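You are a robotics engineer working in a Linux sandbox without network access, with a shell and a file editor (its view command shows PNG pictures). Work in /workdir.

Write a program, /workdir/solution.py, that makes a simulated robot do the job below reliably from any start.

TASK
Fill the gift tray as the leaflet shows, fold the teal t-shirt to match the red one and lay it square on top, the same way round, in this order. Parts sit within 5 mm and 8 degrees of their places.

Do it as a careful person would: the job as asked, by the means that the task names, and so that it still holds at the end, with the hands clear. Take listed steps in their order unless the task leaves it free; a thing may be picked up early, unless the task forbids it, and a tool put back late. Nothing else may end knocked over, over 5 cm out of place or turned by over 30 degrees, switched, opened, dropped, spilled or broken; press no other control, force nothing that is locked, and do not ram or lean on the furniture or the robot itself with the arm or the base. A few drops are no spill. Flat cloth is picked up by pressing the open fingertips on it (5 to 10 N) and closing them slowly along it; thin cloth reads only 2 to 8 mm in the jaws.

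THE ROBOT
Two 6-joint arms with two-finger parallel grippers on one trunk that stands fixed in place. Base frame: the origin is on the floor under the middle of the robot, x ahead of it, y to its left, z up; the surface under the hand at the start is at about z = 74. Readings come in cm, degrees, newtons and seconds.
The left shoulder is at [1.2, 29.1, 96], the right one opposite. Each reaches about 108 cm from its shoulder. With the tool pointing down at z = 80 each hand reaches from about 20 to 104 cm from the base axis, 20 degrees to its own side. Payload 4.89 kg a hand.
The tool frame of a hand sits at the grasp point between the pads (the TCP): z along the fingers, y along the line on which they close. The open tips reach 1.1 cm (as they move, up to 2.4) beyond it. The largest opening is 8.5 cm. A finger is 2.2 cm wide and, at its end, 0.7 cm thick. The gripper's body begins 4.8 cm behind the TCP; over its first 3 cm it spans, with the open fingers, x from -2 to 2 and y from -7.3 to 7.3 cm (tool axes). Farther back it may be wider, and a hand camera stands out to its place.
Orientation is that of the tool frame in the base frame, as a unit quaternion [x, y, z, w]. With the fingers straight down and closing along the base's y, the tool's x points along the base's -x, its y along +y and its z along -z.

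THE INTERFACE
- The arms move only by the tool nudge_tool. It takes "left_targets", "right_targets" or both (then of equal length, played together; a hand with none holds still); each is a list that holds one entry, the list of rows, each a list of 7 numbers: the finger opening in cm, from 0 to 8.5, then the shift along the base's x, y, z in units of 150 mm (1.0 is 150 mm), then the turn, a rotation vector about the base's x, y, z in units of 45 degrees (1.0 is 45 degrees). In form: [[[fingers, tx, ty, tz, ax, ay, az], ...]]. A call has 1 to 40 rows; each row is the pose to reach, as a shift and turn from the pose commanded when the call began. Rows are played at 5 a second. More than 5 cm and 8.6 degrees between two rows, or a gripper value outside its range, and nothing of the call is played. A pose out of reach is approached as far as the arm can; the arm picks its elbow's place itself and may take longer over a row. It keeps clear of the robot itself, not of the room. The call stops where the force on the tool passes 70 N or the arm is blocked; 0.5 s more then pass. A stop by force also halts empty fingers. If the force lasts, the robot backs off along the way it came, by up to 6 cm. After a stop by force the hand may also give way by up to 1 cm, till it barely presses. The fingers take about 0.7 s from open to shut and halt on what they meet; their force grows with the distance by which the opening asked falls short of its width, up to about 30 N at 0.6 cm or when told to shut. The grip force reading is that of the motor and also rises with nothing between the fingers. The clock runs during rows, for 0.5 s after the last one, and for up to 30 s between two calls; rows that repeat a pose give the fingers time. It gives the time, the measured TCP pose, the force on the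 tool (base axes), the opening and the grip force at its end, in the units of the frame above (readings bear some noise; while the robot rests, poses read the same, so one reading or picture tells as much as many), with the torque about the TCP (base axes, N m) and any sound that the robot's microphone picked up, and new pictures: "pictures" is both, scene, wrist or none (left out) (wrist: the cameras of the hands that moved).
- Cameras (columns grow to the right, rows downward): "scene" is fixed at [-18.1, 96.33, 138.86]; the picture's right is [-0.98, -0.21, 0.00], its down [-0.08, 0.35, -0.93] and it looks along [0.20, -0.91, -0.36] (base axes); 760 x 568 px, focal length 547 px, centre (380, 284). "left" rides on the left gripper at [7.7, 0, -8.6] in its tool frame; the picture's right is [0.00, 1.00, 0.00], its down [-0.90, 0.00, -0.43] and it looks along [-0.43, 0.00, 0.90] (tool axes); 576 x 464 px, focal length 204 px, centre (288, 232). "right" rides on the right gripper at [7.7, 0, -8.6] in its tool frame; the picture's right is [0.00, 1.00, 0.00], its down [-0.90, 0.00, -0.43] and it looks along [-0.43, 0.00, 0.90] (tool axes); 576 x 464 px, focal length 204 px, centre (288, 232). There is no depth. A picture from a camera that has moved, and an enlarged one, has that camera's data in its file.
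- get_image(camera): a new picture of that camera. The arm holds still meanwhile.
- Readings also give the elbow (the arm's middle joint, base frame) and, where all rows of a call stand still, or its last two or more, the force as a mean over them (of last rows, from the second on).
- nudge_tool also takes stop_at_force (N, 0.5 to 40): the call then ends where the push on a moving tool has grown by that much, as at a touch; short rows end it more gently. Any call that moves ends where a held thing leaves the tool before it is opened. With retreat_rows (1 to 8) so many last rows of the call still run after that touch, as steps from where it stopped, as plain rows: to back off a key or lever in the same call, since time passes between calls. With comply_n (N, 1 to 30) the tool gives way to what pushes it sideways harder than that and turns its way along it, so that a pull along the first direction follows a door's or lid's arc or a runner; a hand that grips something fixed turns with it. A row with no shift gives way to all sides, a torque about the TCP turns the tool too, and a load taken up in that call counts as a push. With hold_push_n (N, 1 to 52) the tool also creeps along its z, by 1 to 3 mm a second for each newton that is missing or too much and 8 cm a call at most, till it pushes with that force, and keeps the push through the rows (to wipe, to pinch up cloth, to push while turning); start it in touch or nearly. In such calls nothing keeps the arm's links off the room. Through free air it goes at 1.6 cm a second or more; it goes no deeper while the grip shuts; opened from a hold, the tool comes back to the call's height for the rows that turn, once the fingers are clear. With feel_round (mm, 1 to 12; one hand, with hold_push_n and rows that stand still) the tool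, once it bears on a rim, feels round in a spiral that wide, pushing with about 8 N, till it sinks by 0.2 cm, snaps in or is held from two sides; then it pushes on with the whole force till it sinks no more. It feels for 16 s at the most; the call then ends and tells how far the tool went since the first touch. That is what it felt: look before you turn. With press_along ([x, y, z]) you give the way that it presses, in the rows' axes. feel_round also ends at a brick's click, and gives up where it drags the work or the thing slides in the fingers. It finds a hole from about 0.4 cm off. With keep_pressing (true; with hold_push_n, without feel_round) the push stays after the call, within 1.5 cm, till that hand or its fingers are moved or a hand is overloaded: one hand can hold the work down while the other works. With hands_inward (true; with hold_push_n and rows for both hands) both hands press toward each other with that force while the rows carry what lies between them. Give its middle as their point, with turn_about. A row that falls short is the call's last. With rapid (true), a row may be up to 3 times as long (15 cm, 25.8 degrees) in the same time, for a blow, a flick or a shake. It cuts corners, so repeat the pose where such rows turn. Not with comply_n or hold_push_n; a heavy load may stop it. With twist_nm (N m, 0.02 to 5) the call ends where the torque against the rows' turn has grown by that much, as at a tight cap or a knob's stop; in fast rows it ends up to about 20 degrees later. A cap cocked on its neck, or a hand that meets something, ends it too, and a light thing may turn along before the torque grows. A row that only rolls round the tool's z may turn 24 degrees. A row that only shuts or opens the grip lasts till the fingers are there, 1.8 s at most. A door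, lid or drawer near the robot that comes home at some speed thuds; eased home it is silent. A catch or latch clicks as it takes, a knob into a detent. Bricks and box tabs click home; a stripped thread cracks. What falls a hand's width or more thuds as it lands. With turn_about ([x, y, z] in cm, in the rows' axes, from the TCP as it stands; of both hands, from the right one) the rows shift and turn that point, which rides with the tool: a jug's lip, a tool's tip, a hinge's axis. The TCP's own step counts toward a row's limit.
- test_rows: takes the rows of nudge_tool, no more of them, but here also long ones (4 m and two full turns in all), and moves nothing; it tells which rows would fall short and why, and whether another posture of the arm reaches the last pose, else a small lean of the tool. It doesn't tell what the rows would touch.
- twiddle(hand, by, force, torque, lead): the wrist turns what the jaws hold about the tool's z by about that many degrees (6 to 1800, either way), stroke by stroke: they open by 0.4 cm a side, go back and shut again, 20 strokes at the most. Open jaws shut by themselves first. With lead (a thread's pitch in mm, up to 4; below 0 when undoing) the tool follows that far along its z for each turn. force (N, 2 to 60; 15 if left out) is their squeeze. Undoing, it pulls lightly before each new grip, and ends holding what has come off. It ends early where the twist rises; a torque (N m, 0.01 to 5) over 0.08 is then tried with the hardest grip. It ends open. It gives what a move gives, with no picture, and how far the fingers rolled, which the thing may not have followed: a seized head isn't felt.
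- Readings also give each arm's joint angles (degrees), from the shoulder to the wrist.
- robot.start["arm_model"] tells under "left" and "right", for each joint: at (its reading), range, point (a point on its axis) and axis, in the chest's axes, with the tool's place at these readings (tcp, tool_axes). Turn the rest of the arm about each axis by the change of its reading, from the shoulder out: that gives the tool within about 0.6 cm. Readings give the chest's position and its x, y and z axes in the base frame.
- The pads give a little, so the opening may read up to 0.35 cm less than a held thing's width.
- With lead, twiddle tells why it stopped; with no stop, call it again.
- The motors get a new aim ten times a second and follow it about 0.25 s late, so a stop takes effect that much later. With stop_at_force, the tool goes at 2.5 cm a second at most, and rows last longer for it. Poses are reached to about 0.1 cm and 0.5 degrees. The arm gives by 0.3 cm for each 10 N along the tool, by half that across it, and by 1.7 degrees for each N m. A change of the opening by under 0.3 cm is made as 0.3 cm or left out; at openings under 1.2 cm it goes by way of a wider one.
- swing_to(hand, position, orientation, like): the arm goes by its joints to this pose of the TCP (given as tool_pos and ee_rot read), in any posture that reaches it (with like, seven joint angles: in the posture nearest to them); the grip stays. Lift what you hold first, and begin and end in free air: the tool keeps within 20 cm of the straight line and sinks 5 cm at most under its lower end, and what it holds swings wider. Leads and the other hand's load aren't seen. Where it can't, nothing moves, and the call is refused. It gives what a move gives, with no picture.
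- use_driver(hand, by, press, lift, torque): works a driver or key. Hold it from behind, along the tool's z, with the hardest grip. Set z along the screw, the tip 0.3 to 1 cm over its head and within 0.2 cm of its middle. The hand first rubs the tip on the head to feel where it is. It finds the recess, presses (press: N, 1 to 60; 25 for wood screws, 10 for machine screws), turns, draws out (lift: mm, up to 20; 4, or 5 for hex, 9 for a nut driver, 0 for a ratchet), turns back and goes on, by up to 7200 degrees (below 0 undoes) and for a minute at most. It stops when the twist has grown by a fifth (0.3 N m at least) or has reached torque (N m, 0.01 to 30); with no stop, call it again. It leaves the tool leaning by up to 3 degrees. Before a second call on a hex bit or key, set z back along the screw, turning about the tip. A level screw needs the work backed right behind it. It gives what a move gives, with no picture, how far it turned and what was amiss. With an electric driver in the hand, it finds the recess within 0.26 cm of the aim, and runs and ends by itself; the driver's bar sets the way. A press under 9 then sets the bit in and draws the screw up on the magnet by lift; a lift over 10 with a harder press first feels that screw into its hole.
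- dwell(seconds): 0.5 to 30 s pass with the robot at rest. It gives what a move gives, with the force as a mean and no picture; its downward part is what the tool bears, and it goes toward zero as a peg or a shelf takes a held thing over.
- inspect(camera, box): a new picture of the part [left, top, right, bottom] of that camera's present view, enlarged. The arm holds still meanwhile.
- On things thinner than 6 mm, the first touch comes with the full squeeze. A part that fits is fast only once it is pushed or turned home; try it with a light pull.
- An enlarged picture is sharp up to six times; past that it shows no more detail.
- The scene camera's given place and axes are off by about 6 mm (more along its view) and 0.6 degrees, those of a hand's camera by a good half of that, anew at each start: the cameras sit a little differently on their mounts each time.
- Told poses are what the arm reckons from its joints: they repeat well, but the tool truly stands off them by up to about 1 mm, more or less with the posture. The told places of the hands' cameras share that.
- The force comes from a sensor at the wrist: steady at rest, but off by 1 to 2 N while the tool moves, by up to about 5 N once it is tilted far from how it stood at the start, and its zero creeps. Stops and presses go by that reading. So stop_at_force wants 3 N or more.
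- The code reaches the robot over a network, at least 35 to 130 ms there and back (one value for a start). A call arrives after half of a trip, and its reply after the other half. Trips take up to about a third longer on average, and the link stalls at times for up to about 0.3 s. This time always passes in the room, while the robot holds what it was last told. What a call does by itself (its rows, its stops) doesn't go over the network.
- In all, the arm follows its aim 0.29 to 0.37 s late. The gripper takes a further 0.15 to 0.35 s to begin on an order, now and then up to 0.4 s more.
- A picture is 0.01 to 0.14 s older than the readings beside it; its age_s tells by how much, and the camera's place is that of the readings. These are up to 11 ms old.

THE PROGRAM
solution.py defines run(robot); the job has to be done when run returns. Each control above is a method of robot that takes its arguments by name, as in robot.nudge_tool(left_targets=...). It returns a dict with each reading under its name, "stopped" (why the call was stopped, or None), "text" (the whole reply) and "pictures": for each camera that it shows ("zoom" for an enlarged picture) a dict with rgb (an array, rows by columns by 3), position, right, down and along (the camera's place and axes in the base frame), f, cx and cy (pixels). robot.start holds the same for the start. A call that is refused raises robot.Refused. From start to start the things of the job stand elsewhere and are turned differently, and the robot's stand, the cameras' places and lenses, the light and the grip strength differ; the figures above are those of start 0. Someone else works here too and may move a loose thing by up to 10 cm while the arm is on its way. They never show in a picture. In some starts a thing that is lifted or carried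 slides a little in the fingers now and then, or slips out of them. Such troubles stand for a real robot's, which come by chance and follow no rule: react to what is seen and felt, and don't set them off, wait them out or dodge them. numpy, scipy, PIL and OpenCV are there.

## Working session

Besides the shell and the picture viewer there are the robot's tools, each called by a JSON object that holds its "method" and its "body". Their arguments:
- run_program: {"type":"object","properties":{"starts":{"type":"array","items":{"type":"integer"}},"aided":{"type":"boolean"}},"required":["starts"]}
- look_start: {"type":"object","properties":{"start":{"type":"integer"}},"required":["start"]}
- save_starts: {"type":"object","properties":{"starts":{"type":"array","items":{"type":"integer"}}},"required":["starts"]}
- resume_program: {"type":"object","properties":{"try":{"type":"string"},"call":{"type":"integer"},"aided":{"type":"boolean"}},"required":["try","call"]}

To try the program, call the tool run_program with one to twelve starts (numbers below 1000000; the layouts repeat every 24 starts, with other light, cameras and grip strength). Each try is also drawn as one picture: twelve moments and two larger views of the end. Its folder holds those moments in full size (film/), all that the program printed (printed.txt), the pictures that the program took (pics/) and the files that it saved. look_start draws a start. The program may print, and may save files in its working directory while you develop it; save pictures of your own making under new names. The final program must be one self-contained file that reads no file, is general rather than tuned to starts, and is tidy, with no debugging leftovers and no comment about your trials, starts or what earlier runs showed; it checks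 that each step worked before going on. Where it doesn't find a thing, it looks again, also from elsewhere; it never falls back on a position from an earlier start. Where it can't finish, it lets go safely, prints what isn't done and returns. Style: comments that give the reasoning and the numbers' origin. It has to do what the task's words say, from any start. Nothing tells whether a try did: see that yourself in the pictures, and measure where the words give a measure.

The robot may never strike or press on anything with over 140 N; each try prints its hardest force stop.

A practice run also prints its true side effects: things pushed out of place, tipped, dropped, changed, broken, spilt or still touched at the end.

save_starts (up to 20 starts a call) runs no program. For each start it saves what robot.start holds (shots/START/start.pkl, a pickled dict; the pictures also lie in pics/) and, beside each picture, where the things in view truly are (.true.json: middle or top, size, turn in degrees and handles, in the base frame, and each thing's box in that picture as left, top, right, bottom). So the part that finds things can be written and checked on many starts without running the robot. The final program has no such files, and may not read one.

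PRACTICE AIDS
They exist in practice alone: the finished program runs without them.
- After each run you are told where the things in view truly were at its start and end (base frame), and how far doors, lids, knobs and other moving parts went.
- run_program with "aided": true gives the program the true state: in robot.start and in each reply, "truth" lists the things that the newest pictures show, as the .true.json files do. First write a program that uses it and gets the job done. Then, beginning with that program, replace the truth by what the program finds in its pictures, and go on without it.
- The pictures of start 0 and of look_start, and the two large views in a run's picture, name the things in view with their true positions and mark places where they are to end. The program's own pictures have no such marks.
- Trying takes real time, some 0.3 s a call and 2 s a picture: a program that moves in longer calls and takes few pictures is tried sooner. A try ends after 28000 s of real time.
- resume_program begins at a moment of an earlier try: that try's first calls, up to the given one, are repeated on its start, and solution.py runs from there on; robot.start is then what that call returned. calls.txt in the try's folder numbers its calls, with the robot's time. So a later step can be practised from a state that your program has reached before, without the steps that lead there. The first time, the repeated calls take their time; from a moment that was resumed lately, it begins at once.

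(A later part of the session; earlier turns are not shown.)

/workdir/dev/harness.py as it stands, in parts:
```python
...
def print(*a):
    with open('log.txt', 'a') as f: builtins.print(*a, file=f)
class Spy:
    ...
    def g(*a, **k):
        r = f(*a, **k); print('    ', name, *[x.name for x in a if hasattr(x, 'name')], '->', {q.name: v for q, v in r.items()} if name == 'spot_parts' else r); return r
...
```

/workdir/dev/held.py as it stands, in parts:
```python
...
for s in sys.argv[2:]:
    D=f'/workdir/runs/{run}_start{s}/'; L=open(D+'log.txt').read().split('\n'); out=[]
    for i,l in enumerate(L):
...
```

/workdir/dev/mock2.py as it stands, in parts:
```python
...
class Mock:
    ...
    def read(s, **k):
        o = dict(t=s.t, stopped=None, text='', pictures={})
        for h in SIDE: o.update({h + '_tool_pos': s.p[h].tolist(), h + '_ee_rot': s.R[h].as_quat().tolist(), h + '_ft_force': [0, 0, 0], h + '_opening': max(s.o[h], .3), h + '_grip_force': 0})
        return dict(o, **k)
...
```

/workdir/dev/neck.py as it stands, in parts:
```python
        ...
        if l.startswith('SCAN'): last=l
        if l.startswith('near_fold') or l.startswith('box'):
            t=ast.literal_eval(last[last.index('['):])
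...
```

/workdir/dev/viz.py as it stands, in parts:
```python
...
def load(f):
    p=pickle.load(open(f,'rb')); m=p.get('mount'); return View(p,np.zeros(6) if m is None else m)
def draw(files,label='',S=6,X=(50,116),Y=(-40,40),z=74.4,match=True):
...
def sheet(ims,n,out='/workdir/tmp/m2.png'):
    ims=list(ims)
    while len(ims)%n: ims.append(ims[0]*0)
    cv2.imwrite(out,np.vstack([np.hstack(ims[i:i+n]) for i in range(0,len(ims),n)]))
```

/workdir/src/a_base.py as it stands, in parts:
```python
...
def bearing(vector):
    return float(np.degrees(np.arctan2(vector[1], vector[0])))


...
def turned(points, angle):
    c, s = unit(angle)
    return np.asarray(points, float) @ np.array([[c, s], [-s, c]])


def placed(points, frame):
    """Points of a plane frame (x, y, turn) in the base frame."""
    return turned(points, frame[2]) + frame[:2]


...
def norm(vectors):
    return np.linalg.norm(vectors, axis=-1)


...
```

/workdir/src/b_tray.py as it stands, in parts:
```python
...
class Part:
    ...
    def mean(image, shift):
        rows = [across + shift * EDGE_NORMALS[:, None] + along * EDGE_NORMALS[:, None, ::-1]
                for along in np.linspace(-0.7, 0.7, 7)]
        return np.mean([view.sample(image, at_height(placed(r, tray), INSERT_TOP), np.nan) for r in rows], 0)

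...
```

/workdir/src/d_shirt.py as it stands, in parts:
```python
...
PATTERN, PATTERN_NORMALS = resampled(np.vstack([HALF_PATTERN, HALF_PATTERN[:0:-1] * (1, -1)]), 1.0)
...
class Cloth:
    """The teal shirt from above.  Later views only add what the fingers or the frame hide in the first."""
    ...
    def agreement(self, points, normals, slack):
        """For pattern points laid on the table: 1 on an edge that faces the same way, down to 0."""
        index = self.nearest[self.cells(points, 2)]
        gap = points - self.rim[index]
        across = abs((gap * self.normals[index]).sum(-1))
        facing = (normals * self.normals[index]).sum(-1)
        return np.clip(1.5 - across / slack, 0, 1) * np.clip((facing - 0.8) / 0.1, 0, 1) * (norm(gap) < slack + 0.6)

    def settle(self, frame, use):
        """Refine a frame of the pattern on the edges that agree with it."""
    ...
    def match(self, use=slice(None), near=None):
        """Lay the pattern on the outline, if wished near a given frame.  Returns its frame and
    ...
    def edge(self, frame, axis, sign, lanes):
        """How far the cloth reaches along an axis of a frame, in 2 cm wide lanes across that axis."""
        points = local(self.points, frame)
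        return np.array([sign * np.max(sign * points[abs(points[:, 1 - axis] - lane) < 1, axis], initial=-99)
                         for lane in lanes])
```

```bash
cd /workdir; grep -nE "^#" runs/022_start24/log.txt | awk '/FIRST|lowest|stretch|fling|lay_plain|scan|shake/' | sed -n 1,60p | cut -c1-150; grep -h "clear_tray" runs/022_start{24,28,30,34}/log.txt | cut -c1-170 | head -30
```

```text
164:#132 t168.4 r234 scan<scan<lay_out<fold | l [66.0, 36.0, 106.0] F[-0.3, 0.3, -0.9] o8.53 g0.1 | r [76.9, -3.0, 108.2] F[-0.2, 0.3, -0.6] o8.47 g0.
165:#133 pic 067_scan_r
166:#134 t170.4 r237 scan<scan<lay_out<fold | l [66.0, 35.9, 106.0] F[0.1, -0.1, -0.4] o8.53 g0.2 | r [80.4, -10.0, 111.0] F[0.1, -0.3, -0.3] o8.47 g0
167:#135 pic 068_scan_r
172:#137 t174.8 r256 pinch<shake_out<g<lay_out | r [82.2, -18.1, 76.6] F[1.2, -0.6, 10.6] o4.55 g2.3 
173:#138 t177.1 r300 pinch<shake_out<g<lay_out | r [84.4, -17.9, 76.8] F[-0.2, -0.8, 10.2] o0.47 g12.5 
174:#139 t181.4 r380 lowest_corner<shake_out<g | l [66.0, 36.0, 106.0] F[-0.4, 0.2, -0.1] o8.53 g0.1 | r [75.1, 6.8, 137.2] F[-0.9, -0.4, -2.1] o0.45 
175:#140 t183.7 r407 lowest_corner<shake_out<g | r [75.0, 6.8, 137.3] F[-0.9, -0.6, -1.3] o0.45 g11.2 
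176:#141 t188.5 r463 lowest_corner<shake_out<g | l [81.8, 14.0, 104.0] F[-0.1, 0.9, -0.8] o8.53 g0.0 | r [75.7, -30.3, 96.1] F[0.0, -0.5, -0.4] o0.45 
177:#142 pic 069_lowest_corner_l
179:#144 t191.4 r502 pinch<lowest_corner<shake_out<g | l [77.6, -5.4, 76.5] F[-1.0, 1.7, 6.2] o4.55 g1.4 
180:#145 t193.7 r544 pinch<lowest_corner<shake_out<g | l [76.0, -7.1, 76.6] F[-0.3, 1.2, 5.5] o0.33 g44.0 
181:#146 t197.3 r619 lowest_corner<shake_out<g | l [75.1, -6.7, 137.3] F[0.3, 2.6, -0.7] o0.33 g43.9 | r [66.0, -36.0, 106.0] F[0.3, -0.4, -0.1] o8.53
182:#147 t199.6 r648 lowest_corner<shake_out<g | l [75.1, -6.8, 137.3] F[-0.1, 2.7, -0.5] o0.33 g43.2 
183:#148 t205.2 r716 lowest_corner<shake_out<g | l [75.7, 30.1, 96.2] F[-0.2, 0.6, -0.2] o0.28 g43.6 | r [81.8, -14.2, 104.0] F[0.1, -0.2, 0.0] o8.53 
184:#149 pic 070_lowest_corner_r
186:#151 t207.8 r750 pinch<lowest_corner<shake_out<g | r [86.6, -1.8, 76.6] F[-2.5, -0.3, 9.8] o4.6 g1.7 
187:#152 t210.3 r785 pinch<lowest_corner<shake_out<g | r [85.4, 0.2, 76.9] F[-0.5, 1.4, 9.6] o0.35 g44.4 
188:#153 t214.3 r855 stretch<shake_out<g | l [83.2, 18.8, 115.8] F[0.1, 1.4, -0.4] o0.28 g43.6 | r [83.2, -18.6, 115.6] F[-0.6, 0.2, -0.8] o0.35 g44.5
189:#154 t217.3 r879 stretch<shake_out<g | l [83.2, 23.8, 115.7] F[-0.2, -1.4, -0.5] o0.28 g43.5 | r [83.2, -23.5, 115.6] F[-0.3, 2.4, -1.0] o0.35 g43
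191:#155 t220.7 r915 lowest_corner<shake_out<g | l [65.9, 36.0, 106.0] F[0.4, 0.8, -0.6] o8.53 g0.0 | r [75.1, 6.7, 137.3] F[-0.8, -0.4, -1.7] o0.35 g
192:#156 t222.9 r934 lowest_corner<shake_out<g | r [75.1, 6.7, 137.3] F[-0.9, -0.4, -1.4] o0.35 g43.8 
193:#157 t227.6 r977 lowest_corner<shake_out<g | l [81.7, 14.0, 104.0] F[-1.1, 1.0, -0.1] o8.53 g0.1 | r [75.6, -30.2, 96.2] F[-0.4, -0.2, -0.4] o0.35
194:#158 pic 071_lowest_corner_l
196:#160 t230.3 r999 pinch<lowest_corner<shake_out<g | l [79.2, -1.2, 76.3] F[-1.4, 0.2, 5.8] o4.55 g1.2 
197:#161 t231.9 r1013 pinch<lowest_corner<shake_out<g | l [79.2, -3.4, 76.6] F[0.4, 3.1, 5.0] o0.25 g43.6 
198:#162 t235.0 r1041 stretch<shake_out<g | l [83.2, 17.1, 115.7] F[-0.1, 0.9, -0.2] o0.25 g43.5 | r [83.2, -17.0, 115.7] F[-0.9, -0.1, -0.9] o0.35 g4
199:#163 t239.0 r1077 stretch<shake_out<g | l [83.2, 24.4, 115.8] F[0.0, -1.3, -0.4] o0.25 g43.6 | r [83.1, -24.4, 115.8] F[-0.3, 2.7, -1.1] o0.35 g44
201:#164 t242.8 r1121 lowest_corner<shake_out<g | l [75.0, -6.6, 137.2] F[0.9, 3.1, -0.3] o0.25 g44.0 | r [66.0, -36.1, 105.9] F[0.0, 0.0, -0.1] o8.47
202:#165 t245.9 r1151 lowest_corner<shake_out<g | l [75.0, -6.7, 137.2] F[0.6, 3.4, -0.3] o0.25 g43.7 
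203:#166 t251.5 r1217 lowest_corner<shake_out<g | l [75.6, 30.3, 96.1] F[0.4, 0.9, 0.3] o0.25 g43.6 | r [81.8, -14.2, 104.0] F[-0.2, -0.5, -0.1] o8.47
204:#167 pic 072_lowest_corner_r
206:#169 t254.2 r1245 pinch<lowest_corner<shake_out<g | r [72.8, -6.2, 76.3] F[-2.0, -0.2, 8.0] o4.53 g1.5 
207:#170 t256.5 r1271 pinch<lowest_corner<shake_out<g | r [72.5, -4.1, 76.6] F[0.4, -0.4, 7.0] o0.47 g6.7 
208:#171 t259.4 r1302 stretch<shake_out<g | l [83.1, 20.2, 115.7] F[-0.1, 2.2, -0.6] o0.25 g43.7 | r [83.2, -20.2, 115.7] F[-0.2, -0.5, -1.2] o0.45 g6
209:#172 t262.5 r1329 stretch<shake_out<g | l [83.1, 25.4, 115.7] F[0.1, -0.2, -0.2] o0.25 g43.9 | r [83.2, -25.3, 115.6] F[-0.3, 1.6, -1.3] o0.45 g6.
211:#173 t264.0 r1342 fling<lay_plainly<shake_out | l [69.1, 24.9, 113.6] F[0.7, -0.1, 0.2] o0.25 g44.3 | r [69.1, -24.9, 113.7] F[0.3, 1.5, -1.1] o0.
212:#174 t265.7 r1359 fling<lay_plainly<shake_out | l [90.1, 24.8, 91.8] F[-0.3, 0.2, 0.5] o0.25 g44.0 | r [90.1, -24.8, 91.8] F[-0.7, 1.4, -0.6] o0.4
213:#175 t267.6 r1379 fling<lay_plainly<shake_out | l [67.7, 24.8, 80.2] F[0.1, -0.3, -0.1] o0.25 g44.1 | r [67.8, -24.8, 80.2] F[0.3, 1.4, -0.3] o0.4
214:#176 pic 073_lay_plainly_l
215:#177 pic 074_lay_plainly_r
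217:#178 t269.2 r1401 lay_plainly<shake_out<g | l [67.0, 32.4, 78.0] F[-0.4, -1.2, -0.1] o0.25 g43.9 | r [66.9, -16.5, 78.0] F[0.2, 1.5, 0.1] o0.45 g5
218:#179 t271.9 r1425 release<lay_plainly<shake_out<g | l [67.0, 37.0, 85.9] F[-0.3, 0.9, -0.7] o3.05 g0.1 | r [67.0, -21.0, 85.9] F[-0.1, -0.1, -0.1]
219:#180 t274.0 r1429 scan<scan<lay_out<fold | l [66.0, 36.0, 106.0] F[0.3, 1.2, -0.5] o8.53 g0.0 | r [76.8, -3.0, 108.2] F[-0.1, 0.3, -0.5] o8.53 g0.
220:#181 pic 075_scan_r
221:#182 t276.0 r1432 scan<scan<lay_out<fold | l [66.0, 36.1, 106.0] F[-0.5, 1.2, -0.1] o8.53 g0.1 | r [80.5, -10.1, 111.0] F[-0.2, -0.1, -0.4] o8.53 
222:#183 pic 076_scan_r
227:#185 t279.2 r1441 pinch<shake_out<g<lay_out | r [90.6, -7.7, 76.4] F[-0.1, -0.3, 5.3] o4.55 g1.3 
228:#186 t280.9 r1462 pinch<shake_out<g<lay_out | r [89.0, -6.3, 76.6] F[1.0, -0.8, 3.8] o0.28 g43.7 
229:#187 t285.7 r1518 lowest_corner<shake_out<g | l [66.0, 36.0, 106.0] F[0.2, 1.2, 0.4] o8.53 g0.0 | r [75.1, 6.8, 137.4] F[-0.8, -0.3, -1.8] o0.25 g
230:#188 t288.8 r1544 lowest_corner<shake_out<g | r [75.1, 6.7, 137.3] F[-1.2, -0.6, -1.6] o0.25 g43.8 
231:#189 t293.7 r1587 lowest_corner<shake_out<g | l [81.8, 14.0, 104.0] F[-0.4, 1.1, -0.3] o8.53 g0.0 | r [75.6, -30.2, 96.2] F[-0.1, 0.2, 0.3] o0.25 
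232:#190 pic 077_lowest_corner_l
234:#192 t296.3 r1612 pinch<lowest_corner<shake_out<g | l [77.2, 6.7, 76.5] F[-1.4, 0.2, 10.3] o4.55 g1.5 
235:#193 t298.0 r1631 pinch<lowest_corner<shake_out<g | l [77.2, 4.6, 76.8] F[0.7, 4.1, 9.7] o0.2 g43.5 
236:#194 t301.0 r1664 stretch<shake_out<g | l [83.1, 20.3, 115.7] F[-0.1, 1.7, -0.1] o0.2 g43.5 | r [83.2, -20.3, 115.8] F[-0.5, -0.1, -0.9] o0.25 g43
237:#195 t304.8 r1696 stretch<shake_out<g | l [83.1, 27.0, 115.7] F[0.0, -0.8, 0.0] o0.2 g43.6 | r [83.1, -27.0, 115.8] F[-0.4, 2.3, -0.6] o0.25 g43.4
239:#196 t306.3 r1709 fling<lay_plainly<shake_out | l [69.2, 26.6, 113.7] F[0.6, -0.4, 0.5] o0.2 g43.4 | r [69.1, -26.6, 113.7] F[-0.3, 1.7, -1.1] o0.
240:#197 t308.0 r1726 fling<lay_plainly<shake_out | l [90.1, 26.5, 91.8] F[0.2, -0.7, 0.6] o0.2 g43.9 | r [90.2, -26.5, 91.9] F[-0.1, 1.8, -0.6] o0.25
241:#198 t309.9 r1741 fling<lay_plainly<shake_out | l [67.7, 26.5, 80.2] F[0.4, -0.1, 0.2] o0.2 g43.5 | r [67.7, -26.5, 80.2] F[0.2, 1.5, -0.7] o0.25 
#277 t451.4 r2456 scan<scan<clear_tray<recover | l [66.0, 36.0, 106.0] F[0.1, 0.8, -0.6] o8.53 g0.0 | r [76.8, -3.1, 108.1] F[-0.2, -0.1, 0.2] o8.47 g0.1 
#279 t453.4 r2459 scan<scan<clear_tray<recover | l [65.9, 36.1, 106.0] F[-0.1, 0.3, -0.4] o8.53 g0.1 | r [80.5, -9.9, 111.2] F[-0.1, -0.3, -0.2] o8.47 g0.1 
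#281 t457.5 r2482 pinch<clear_tray<recover<fold | r [72.7, -20.2, 79.3] F[-2.7, -0.5, 20.8] o4.65 g4.7 
#282 t459.9 r2550 pinch<clear_tray<recover<fold | r [74.9, -20.2, 79.4] F[-1.2, 0.0, 13.6] o0.45 g13.6 
#283 t462.1 r2603 let_go<clear_tray<recover<fold | l [66.0, 36.0, 106.5] F[-0.1, 0.7, 0.1] o4.53 g0.1 
#284 t464.2 r2654 withdraw<let_go<clear_tray<recover | l [66.1, 35.9, 106.0] F[-0.4, 1.1, 0.1] o8.53 g0.1 
#285 t472.7 r2771 put_down<let_go<clear_tray<recover | r [74.6, 21.8, 78.9] F[-0.6, -0.3, 1.3] o0.4 g11.7 
#286 t475.5 r2801 release<put_down<let_go<clear_tray | r [74.2, 25.9, 86.7] F[-0.2, -0.1, -0.4] o3.0 g0.1 
#287 t480.3 r2807 withdraw<let_go<clear_tray<recover | r [65.9, -36.2, 105.4] F[-0.2, 0.3, -0.1] o8.53 g0.0 
#288 t482.8 r2810 scan<scan<clear_tray<recover | l [66.1, 35.9, 106.0] F[-1.2, 0.9, -0.3] o8.53 g0.1 | r [76.6, -3.2, 107.5] F[0.0, -0.4, 0.1] o8.53 g0.0 
#290 t484.0 r2813 scan<scan<clear_tray<recover | l [66.1, 35.8, 106.0] F[-0.9, 0.8, -0.6] o8.53 g0.1 | r [80.5, -10.2, 111.2] F[0.2, 0.1, -0.1] o8.53 g0.2 
#310 t527.6 r3606 scan<scan<clear_tray<recover | l [66.0, 36.0, 106.0] F[0.0, 0.4, 0.0] o8.53 g0.2 | r [76.7, -3.0, 108.1] F[-0.6, -0.8, -0.4] o8.53 g0.1 
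#312 t529.6 r3609 scan<scan<clear_tray<recover | l [66.0, 36.1, 106.0] F[-0.2, -0.4, 0.3] o8.53 g0.1 | r [80.6, -10.1, 111.2] F[-0.2, -0.3, -0.1] o8.53 g0.0 
#314 t533.7 r3630 pinch<clear_tray<recover<fold | r [73.7, -21.4, 79.3] F[-2.9, -0.8, 18.5] o4.67 g4.4 
#315 t536.0 r3712 pinch<clear_tray<recover<fold | r [76.0, -21.4, 79.5] F[-4.0, -0.1, 15.7] o0.53 g12.5 
#316 t538.7 r3784 let_go<clear_tray<recover<fold | l [66.0, 36.0, 106.6] F[-0.4, 0.1, -0.1] o4.53 g0.0 
#317 t540.7 r3829 withdraw<let_go<clear_tray<recover | l [66.0, 35.9, 106.0] F[-0.5, -0.1, 0.0] o8.53 g0.0 
#318 t550.0 r3992 put_down<let_go<clear_tray<recover | r [74.5, 21.7, 78.8] F[-0.6, -0.4, 0.5] o0.45 g28.8 
#319 t552.7 r4023 release<put_down<let_go<clear_tray | r [74.3, 25.8, 86.6] F[-0.7, -0.1, -0.2] o3.05 g0.0 
#320 t557.5 r4030 withdraw<let_go<clear_tray<recover | r [65.9, -36.2, 105.3] F[0.0, -0.1, 0.1] o8.53 g0.0 
#321 t560.6 r4033 scan<scan<clear_tray<recover | l [66.1, 35.8, 106.1] F[-0.3, -0.2, 0.4] o8.53 g0.0 | r [76.7, -3.2, 107.5] F[-0.4, -0.1, 0.0] o8.53 g0.0 
#323 t562.6 r4037 scan<scan<clear_tray<recover | l [66.0, 36.0, 106.1] F[-0.5, -0.2, 0.2] o8.53 g0.1 | r [80.5, -10.0, 111.0] F[-0.4, -0.4, -0.1] o8.53 g0.0 
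#370 t652.9 r4558 scan<scan<clear_tray<recover | l [65.9, 36.0, 106.0] F[-0.3, 0.2, -0.2] o8.52 g0.0 | r [81.8, -3.0, 108.2] F[0.3, -0.3, 0.2] o8.52 g0.1 
#372 t654.3 r4561 scan<scan<clear_tray<recover | l [66.0, 35.9, 106.0] F[0.0, 0.2, 0.0] o8.52 g0.1 | r [85.5, -10.2, 111.2] F[0.2, -0.2, 0.4] o8.52 g0.1 
#374 t658.5 r4569 pinch<clear_tray<recover<fold | r [74.7, -22.8, 79.3] F[-2.1, -0.5, 20.4] o4.68 g4.5 
#375 t661.0 r4597 pinch<clear_tray<recover<fold | r [77.0, -22.8, 79.4] F[1.5, -0.2, 12.7] o0.48 g27.2 
#376 t662.3 r4612 let_go<clear_tray<recover<fold | l [65.9, 36.0, 106.6] F[-0.4, 0.4, -0.8] o4.53 g0.1 
#377 t664.6 r4637 withdraw<let_go<clear_tray<recover | l [66.0, 36.0, 106.0] F[-0.7, 0.2, 0.0] o8.52 g0.1 
#378 t673.5 r4699 put_down<let_go<clear_tray<recover | r [79.2, 21.6, 78.8] F[0.5, -0.9, 1.3] o0.39 g38.0 
#379 t676.3 r4717 release<put_down<let_go<clear_tray | r [79.0, 25.9, 86.6] F[0.2, -0.3, 0.3] o3.0 g0.0 
```

```bash
cd /workdir; python3 - <<'E'
exec(open('/workdir/dev/viz.py').read())
ims=[]
for s,ns,e in ((24,(83,85,87),59.5),(34,None,64.3),(30,None,64.3)):
    D=f'/workdir/runs/022_start{s}/'; fs=[]; sel=[]
    for l in open(D+'log.txt'):
        if '_scan_r' in l: fs.append(D+l.split()[-1]+'.pkl')
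        if l.startswith('far [') or l.startswith('box'): sel.append(fs[-2:])
    for f in sel[:3]:
        S=10; X=(e-3,e+37); Y=(-24,30)
        im=draw(f,str(s),S=S,X=X,Y=Y,match=False); c=Cloth([load(g) for g in f],74.6)
        px=lambda p:(int((Y[1]-p[1])*S),int((X[1]-p[0])*S))
        for p in c.rim: cv2.circle(im,px(p),1,(0,0,255),-1)
        for x in np.arange(0,30,5): cv2.line(im,px((e+x,30)),px((e+x,-24)),(255,255,255),1)
        ims.append(im)
sheet(ims,3)
E
```

```text
(no output)
```

View /workdir/tmp/m2.png

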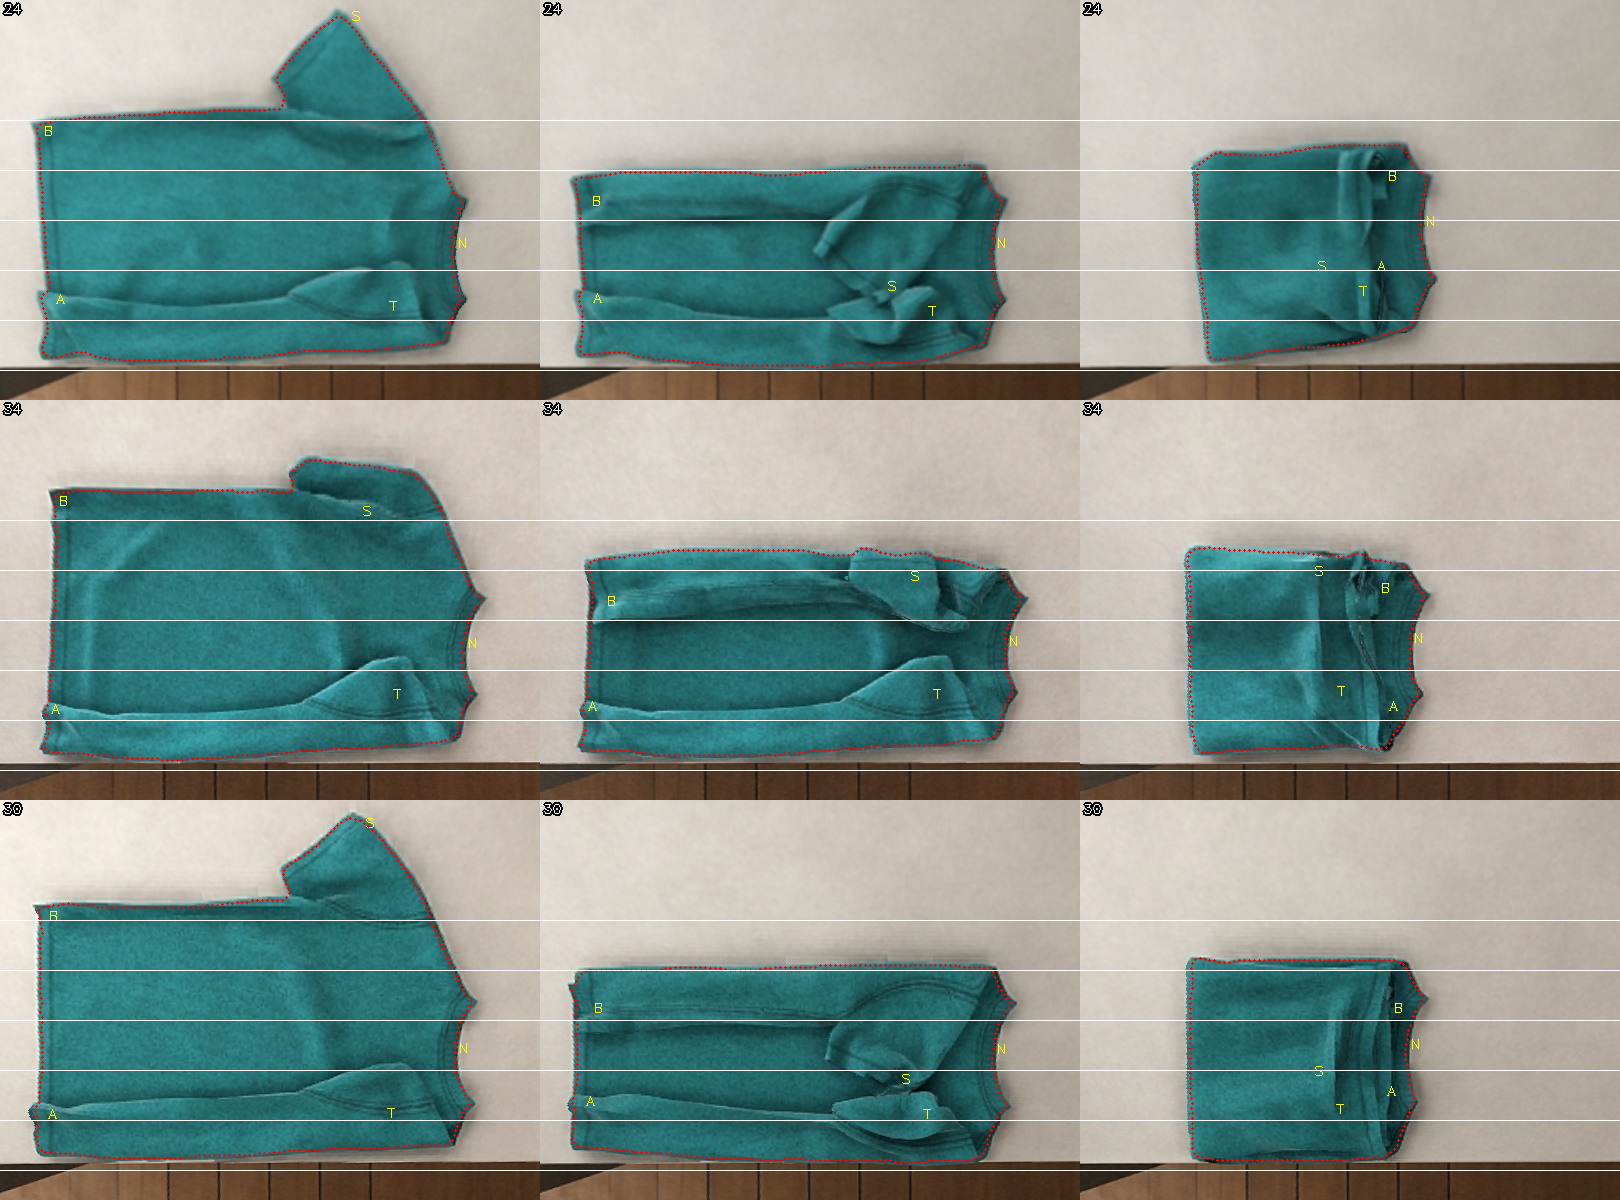

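```bash
cd /workdir; for s in 26 27 32; do echo == $s; grep -n -B7 -A8 -E "^(a move was cut|the way to the cloth)" runs/022_start$s/log.txt | cut -c1-290 | grep -v "pic\|SCAN"; done; python3 - <<'E'
exec(open('/workdir/dev/viz.py').read())
ims=[]
for s in (25,28,30,31,32,34):
    D=f'/workdir/runs/022_start{s}/'; fs=[]
    for l in open(D+'log.txt'):
        if '_scan_r' in l: fs.append(D+l.split()[-1]+'.pkl')
        if l.startswith('FILLED'): e=float(l.split(']')[1].split()[0])
        if l.startswith('near_fold'): ims.append(draw(fs[-2:],f"{s} "+l[l.index('corner')+7:l.index('half')].replace('collar','n')[:12]+l[l.index('half'):][:24],S=5.5,X=(e-3,e+39),Y=(-26,30),match=False))
sheet(ims,5)
E
```

```text
== 26
224-SIDE 39 False
225-#184 test every row is in reach
226-FIRST left [ 80.69 -19.54]
227-#185 t288.5 r1673 pinch<shake_out<g<lay_out | l [83.0, -18.6, 76.6] F[-1.6, -0.2, 6.3] o4.53 g1.6 
228-#186 t290.2 r1691 pinch<shake_out<g<lay_out | l [81.0, -18.2, 76.8] F[1.5, -1.3, 5.0] o0.28 g42.5 
229-#187 t293.0 r1725 lowest_corner<shake_out<g | l [77.4, -14.9, 107.7] F[0.9, -0.5, -1.3] o0.28 g42.7 | r [77.7, -20.9, 112.7] F[-0.3, -1.5, -0.8] o8.53 g0.0 stopped in row 11 (right hand): the force on the tool passed its limit at 79 N (the readin
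230:a move was cut short
231-#188 t294.3 r1734 let_go<recover<lay_out<fold | r [77.6, -20.4, 113.4] F[-0.6, -0.5, -0.3] o4.53 g0.1 
232-#189 t296.6 r1748 withdraw<let_go<recover<lay_out | r [65.9, -35.6, 106.1] F[0.1, -0.3, 0.3] o8.53 g0.0 
233-#190 t303.3 r1803 put_down<let_go<recover<lay_out | l [79.8, 22.0, 79.3] F[-0.9, -0.8, -1.2] o0.25 g42.7 
234-#191 t305.8 r1821 release<put_down<let_go<recover | l [79.7, 26.5, 87.3] F[-0.9, -0.1, -1.7] o3.04 g0.1 
235-#192 t308.3 r1823 withdraw<let_go<recover<lay_out | l [65.9, 36.0, 105.9] F[-0.7, -0.5, -1.0] o8.53 g0.0 
236-#193 t311.0 r1825 scan<scan<clear_tray<recover | l [65.9, 36.0, 105.9] F[-0.4, -0.3, -0.3] o8.53 g0.2 | r [81.6, -2.6, 108.3] F[-0.7, 0.3, -0.6] o8.53 g0.0 
238-#195 t312.2 r1828 scan<scan<clear_tray<recover | l [66.0, 35.9, 105.9] F[-1.1, -0.7, -0.1] o8.53 g0.1 | r [85.5, -10.1, 111.0] F[-0.6, 0.9, 0.0] o8.53 g0.0 
== 27
310-SIDE 34 False
311-#258 test every row is in reach
312-FIRST left [ 89.56 -16.62]
313-#259 t450.9 r3057 pinch<shake_out<g<lay_out | l [90.6, -14.8, 76.6] F[-0.5, 1.9, 6.1] o4.55 g1.4 
314-#260 t452.6 r3084 pinch<shake_out<g<lay_out | l [89.2, -15.2, 76.8] F[1.5, 2.3, 3.8] o0.29 g21.0 
315-#261 t454.9 r3124 lowest_corner<shake_out<g | l [83.8, -13.3, 102.3] F[-0.6, 1.0, -5.6] o0.29 g20.5 | r [78.8, -18.4, 114.3] F[3.9, 0.5, -3.5] o8.53 g0.2 stopped in row 9 (left hand): the force on the tool passed its limit at 113 N (the reading
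316:a move was cut short
317-#262 t456.2 r3139 let_go<recover<lay_out<fold | r [78.6, -18.0, 115.3] F[0.1, 0.9, -0.6] o4.52 g0.1 
318-#263 t458.6 r3156 withdraw<let_go<recover<lay_out | r [65.8, -35.7, 106.5] F[-0.5, 1.0, 0.4] o8.53 g0.1 
319-#264 t465.3 r3241 put_down<let_go<recover<lay_out | l [79.6, 21.7, 79.4] F[0.5, 0.1, -0.6] o0.29 g21.0 
320-#265 t468.0 r3264 release<put_down<let_go<recover | l [79.6, 26.2, 87.3] F[0.0, 0.1, -1.1] o2.99 g0.1 
321-#266 t469.9 r3266 withdraw<let_go<recover<lay_out | l [65.6, 35.6, 105.9] F[0.3, 0.5, -0.6] o8.48 g0.0 
322-#267 t472.6 r3269 scan<scan<clear_tray<recover | l [65.6, 35.7, 105.9] F[0.4, 0.5, -0.1] o8.48 g0.1 | r [81.8, -2.7, 108.6] F[-0.5, 0.2, 0.5] o8.53 g0.1 
324-#269 t474.7 r3273 scan<scan<clear_tray<recover | l [65.6, 35.8, 106.0] F[0.3, 0.3, -0.4] o8.48 g0.0 | r [85.7, -10.1, 111.2] F[-0.1, 0.7, -0.1] o8.53 g0.1 
== 32
163-#130 t165.3 r294 pinch<shake_out<g<lay_out | r [91.2, -14.6, 76.9] F[-1.2, 0.6, 10.1] o0.42 g32.9 
164-#131 t169.6 r371 lowest_corner<shake_out<g | l [66.0, 36.0, 106.0] F[0.2, 0.7, 0.8] o8.51 g0.0 | r [80.1, 6.9, 137.2] F[1.1, -0.1, -1.9] o0.42 g35.1 
165-#132 t172.0 r400 lowest_corner<shake_out<g | r [80.0, 6.8, 137.2] F[0.5, 0.3, -2.0] o0.34 g35.4 
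166-#133 t177.4 r471 lowest_corner<shake_out<g | l [86.8, 14.0, 104.0] F[0.3, 0.6, 0.0] o8.51 g0.2 | r [80.6, -30.1, 96.1] F[0.6, 0.8, -1.0] o0.34 g34.3 
168-#135 test every row is in reach
169-#136 t182.3 r549 pinch<lowest_corner<shake_out<g | l [79.4, -8.8, 76.7] F[-0.3, 1.6, 3.4] o4.48 g0.5 stopped in row 11 (left hand): the held thing left the tool; the commanded pose is now the
170:the way to the cloth was blocked
171-#137 t183.5 r572 let_go<recover<lay_out<fold | l [79.4, -8.7, 77.0] F[0.3, 0.5, 0.3] o4.48 g0.0 
172-#138 t186.8 r622 withdraw<let_go<recover<lay_out | l [66.0, 36.0, 105.9] F[0.1, 0.3, -0.2] o8.47 g0.1 
173-#139 t193.4 r719 put_down<let_go<recover<lay_out | r [79.3, 21.6, 79.4] F[0.7, 0.8, 0.2] o0.34 g34.2 
174-#140 t196.1 r758 release<put_down<let_go<recover | r [79.1, 25.9, 87.2] F[1.2, -0.2, -1.6] o2.96 g0.1 
175-#141 t200.8 r767 withdraw<let_go<recover<lay_out | r [66.1, -36.0, 106.0] F[0.0, 0.7, 0.2] o8.51 g0.0 
176-#142 t203.5 r769 scan<scan<clear_tray<recover | l [66.0, 36.0, 105.8] F[0.0, 0.5, 0.4] o8.47 g0.1 | r [81.8, -3.0, 108.2] F[0.8, 0.6, -0.4] o8.51 g0.0 
178-#144 t204.9 r773 scan<scan<clear_tray<recover | l [65.9, 36.0, 105.8] F[0.5, 0.5, 0.1] o8.47 g0.0 | r [85.5, -10.2, 111.2] F[1.0, -0.1, -0.4] o8.51 g0.1 
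```

View /workdir/tmp/m2.png

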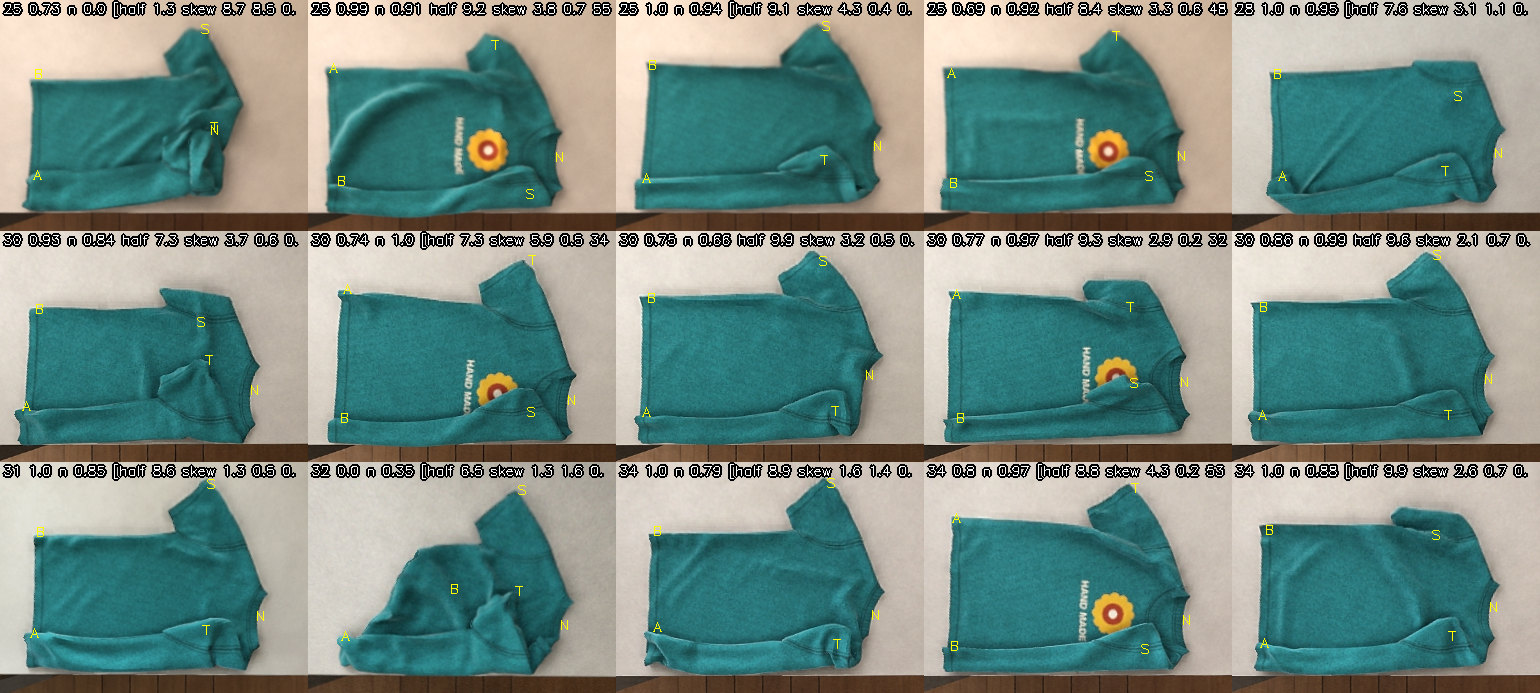

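```bash
cd /workdir; cat > dev/axis.py <<'E'
import re
exec(open('/workdir/dev/viz.py').read())
FAR=-1; run=sys.argv[1]
for s in sys.argv[2:]:
    D=f'/workdir/runs/{run}_start{s}/'; fs=[]
    for l in open(D+'log.txt'):
        if '_scan_r' in l: fs.append(D+l.split()[-1]+'.pkl')
        if l.startswith('FILLED'): e=float(l.split(']')[1].split()[0])
        if l.startswith('gap'): g=re.sub(r"array|[(){}' ]",'',l.strip())
        if l.startswith('near_fold'):
            cloth=Cloth([load(f) for f in fs[-2:]]); frame,fit=cloth.match(FAR*PATTERN[:,1]>-5,np.array([e+9.8,-18.6,90]))
            along, across = PATTERN[:, 0], FAR * PATTERN[:, 1]; o=[]
            for use,pt in (((along<3.5)&(across>-6),(0,.3*FAR)),((along>22)&(across>-5),(43.3,0))):
                f=cloth.settle(frame,use); o.append((placed(pt,f),cloth.agreement(placed(PATTERN[use],f),turned(PATTERN_NORMALS[use],f[2]),.7).mean()))
            axis=np.array([*o[0][0],bearing(o[1][0]-o[0][0])]); lanes=np.arange(5,42.1,2); reach=cloth.edge(axis,1,-FAR,lanes); line=np.polyfit(lanes,reach,1)
            print(s,'fit %.2f %.2f'%(o[0][1],o[1][1]),'len %.1f'%norm(o[1][0]-o[0][0]),'x %.1f %.1f'%(o[0][0][0]-e,o[1][0][0]-e),'half',np.polyval(line,[3,41]),'res %.1f'%abs(np.polyval(line,lanes)-reach).max(),g[:120])
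E
python3 dev/axis.py 022 24 25 28 30 31 32 34
```

```text
24 fit 0.92 0.98 len 42.3 x 11.4 9.0 half [9.4 8.5] res 0.6 gap36.4span31.4right:[9.46,16.51],left:[40.63,13.]hold:mid,tilt:7,clear:6,sag:1.5,adj:0.3,slack:3,back:0.0
25 fit 0.00 0.99 len 43.1 x 8.9 8.8 half [-0.2 10.4] res 9.6 gap34.3span29.9right:[11.34,22.04],left:[39.87,13.]hold:tip,tilt:6.5,clear:4,sag:1.7,adj:0.0,slack:3,back:0.0
25 fit 0.91 0.99 len 42.2 x 10.2 10.7 half [ 9. 11.] res 0.7 gap35.4span31.4right:[10.19,16.08],left:[41.42,12.51]hold:mid,tilt:2,clear:6,sag:1.5,adj:0.3,slack:3,back:0.0
25 fit 0.94 0.98 len 42.6 x 11.3 11.8 half [ 9.  10.9] res 0.4 gap34.9span32.1right:[9.94,15.95],left:[41.89,12.44]hold:mid,tilt:2,clear:6,sag:1.5,adj:0.3,slack:1.5,back:0.0
25 fit 0.92 0.93 len 43.1 x 10.1 10.9 half [ 8.2 10.5] res 0.6 gap35.0span32.9right:[9.22,16.08],left:[41.89,12.44]hold:mid,tilt:2,clear:6,sag:1.5,adj:0.3,slack:1.5,back:0.0
28 fit 0.95 0.99 len 41.3 x 10.1 9.9 half [7.9 9.5] res 2.1 gap33.7span27.8right:[9.08,16.21],left:[36.69,13.]hold:mid,tilt:7,clear:1,sag:1.5,adj:0.3,slack:3,back:0.0
30 fit 0.84 0.95 len 42.0 x 8.4 9.6 half [7.2 9.1] res 0.5 gap35.7span31.4right:[11.34,22.04],left:[41.44,13.]hold:tip,tilt:6.5,clear:1,sag:1.7,adj:0.0,slack:3,back:0.0
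30 fit 1.00 0.96 len 43.3 x 7.8 12.2 half [ 7.1 11.9] res 0.6 gap37.3span33.2right:[8.89,16.32],left:[41.89,12.44]hold:mid,tilt:7,clear:6,sag:1.5,adj:0.3,slack:3,back:0.0
30 fit 0.66 1.00 len 42.4 x 11.7 11.4 half [ 9.9 11.2] res 0.5 gap36.3span33.7right:[9.33,16.34],left:[42.76,12.36]hold:mid,tilt:7,clear:1,sag:1.5,adj:0.3,slack:3,back:0.0
30 fit 0.97 0.97 len 43.3 x 11.6 12.2 half [ 9.3 11.4] res 0.2 gap36.0span33.7right:[8.99,16.54],left:[42.41,11.95]hold:mid,tilt:7,clear:1,sag:1.5,adj:0.3,slack:1.5,back:0.0
30 fit 0.99 1.00 len 43.2 x 11.4 10.4 half [9.5 9.9] res 0.6 gap35.7span32.8right:[9.23,15.57],left:[41.89,12.44]hold:mid,tilt:7,clear:6,sag:1.5,adj:0.3,slack:1.5,back:0.0
31 fit 0.85 0.93 len 41.8 x 10.2 10.0 half [8.6 8.8] res 0.7 gap34.0span30.9right:[8.7,16.21],left:[39.46,13.]hold:mid,tilt:7,clear:1,sag:1.5,adj:0.3,slack:1.5,back:0.0
32 fit 0.35 0.25 len 42.1 x 7.5 7.5 half [6.6 6.7] res 1.8 gap34.4span30.4right:[10.88,22.18],left:[39.87,13.]hold:tip,tilt:6.5,clear:1,sag:1.7,adj:0.0,slack:3,back:0.0
34 fit 0.79 1.00 len 41.7 x 10.5 10.4 half [9.1 9.4] res 1.4 gap35.3span31.9right:[8.53,16.24],left:[40.27,13.]hold:mid,tilt:2,clear:6,sag:1.5,adj:0.3,slack:3,back:0.0
34 fit 0.97 0.97 len 43.4 x 9.8 12.9 half [ 8.7 11.9] res 0.2 gap37.2span33.2right:[8.98,16.56],left:[41.89,12.44]hold:mid,tilt:2,clear:1,sag:1.5,adj:0.3,slack:3,back:0.0
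34 fit 0.88 1.00 len 42.7 x 11.6 11.9 half [ 9.8 11.4] res 0.7 gap35.1span32.8right:[9.34,16.21],left:[41.89,12.44]hold:mid,tilt:2,clear:1,sag:1.5,adj:0.3,slack:3,back:0.0
```

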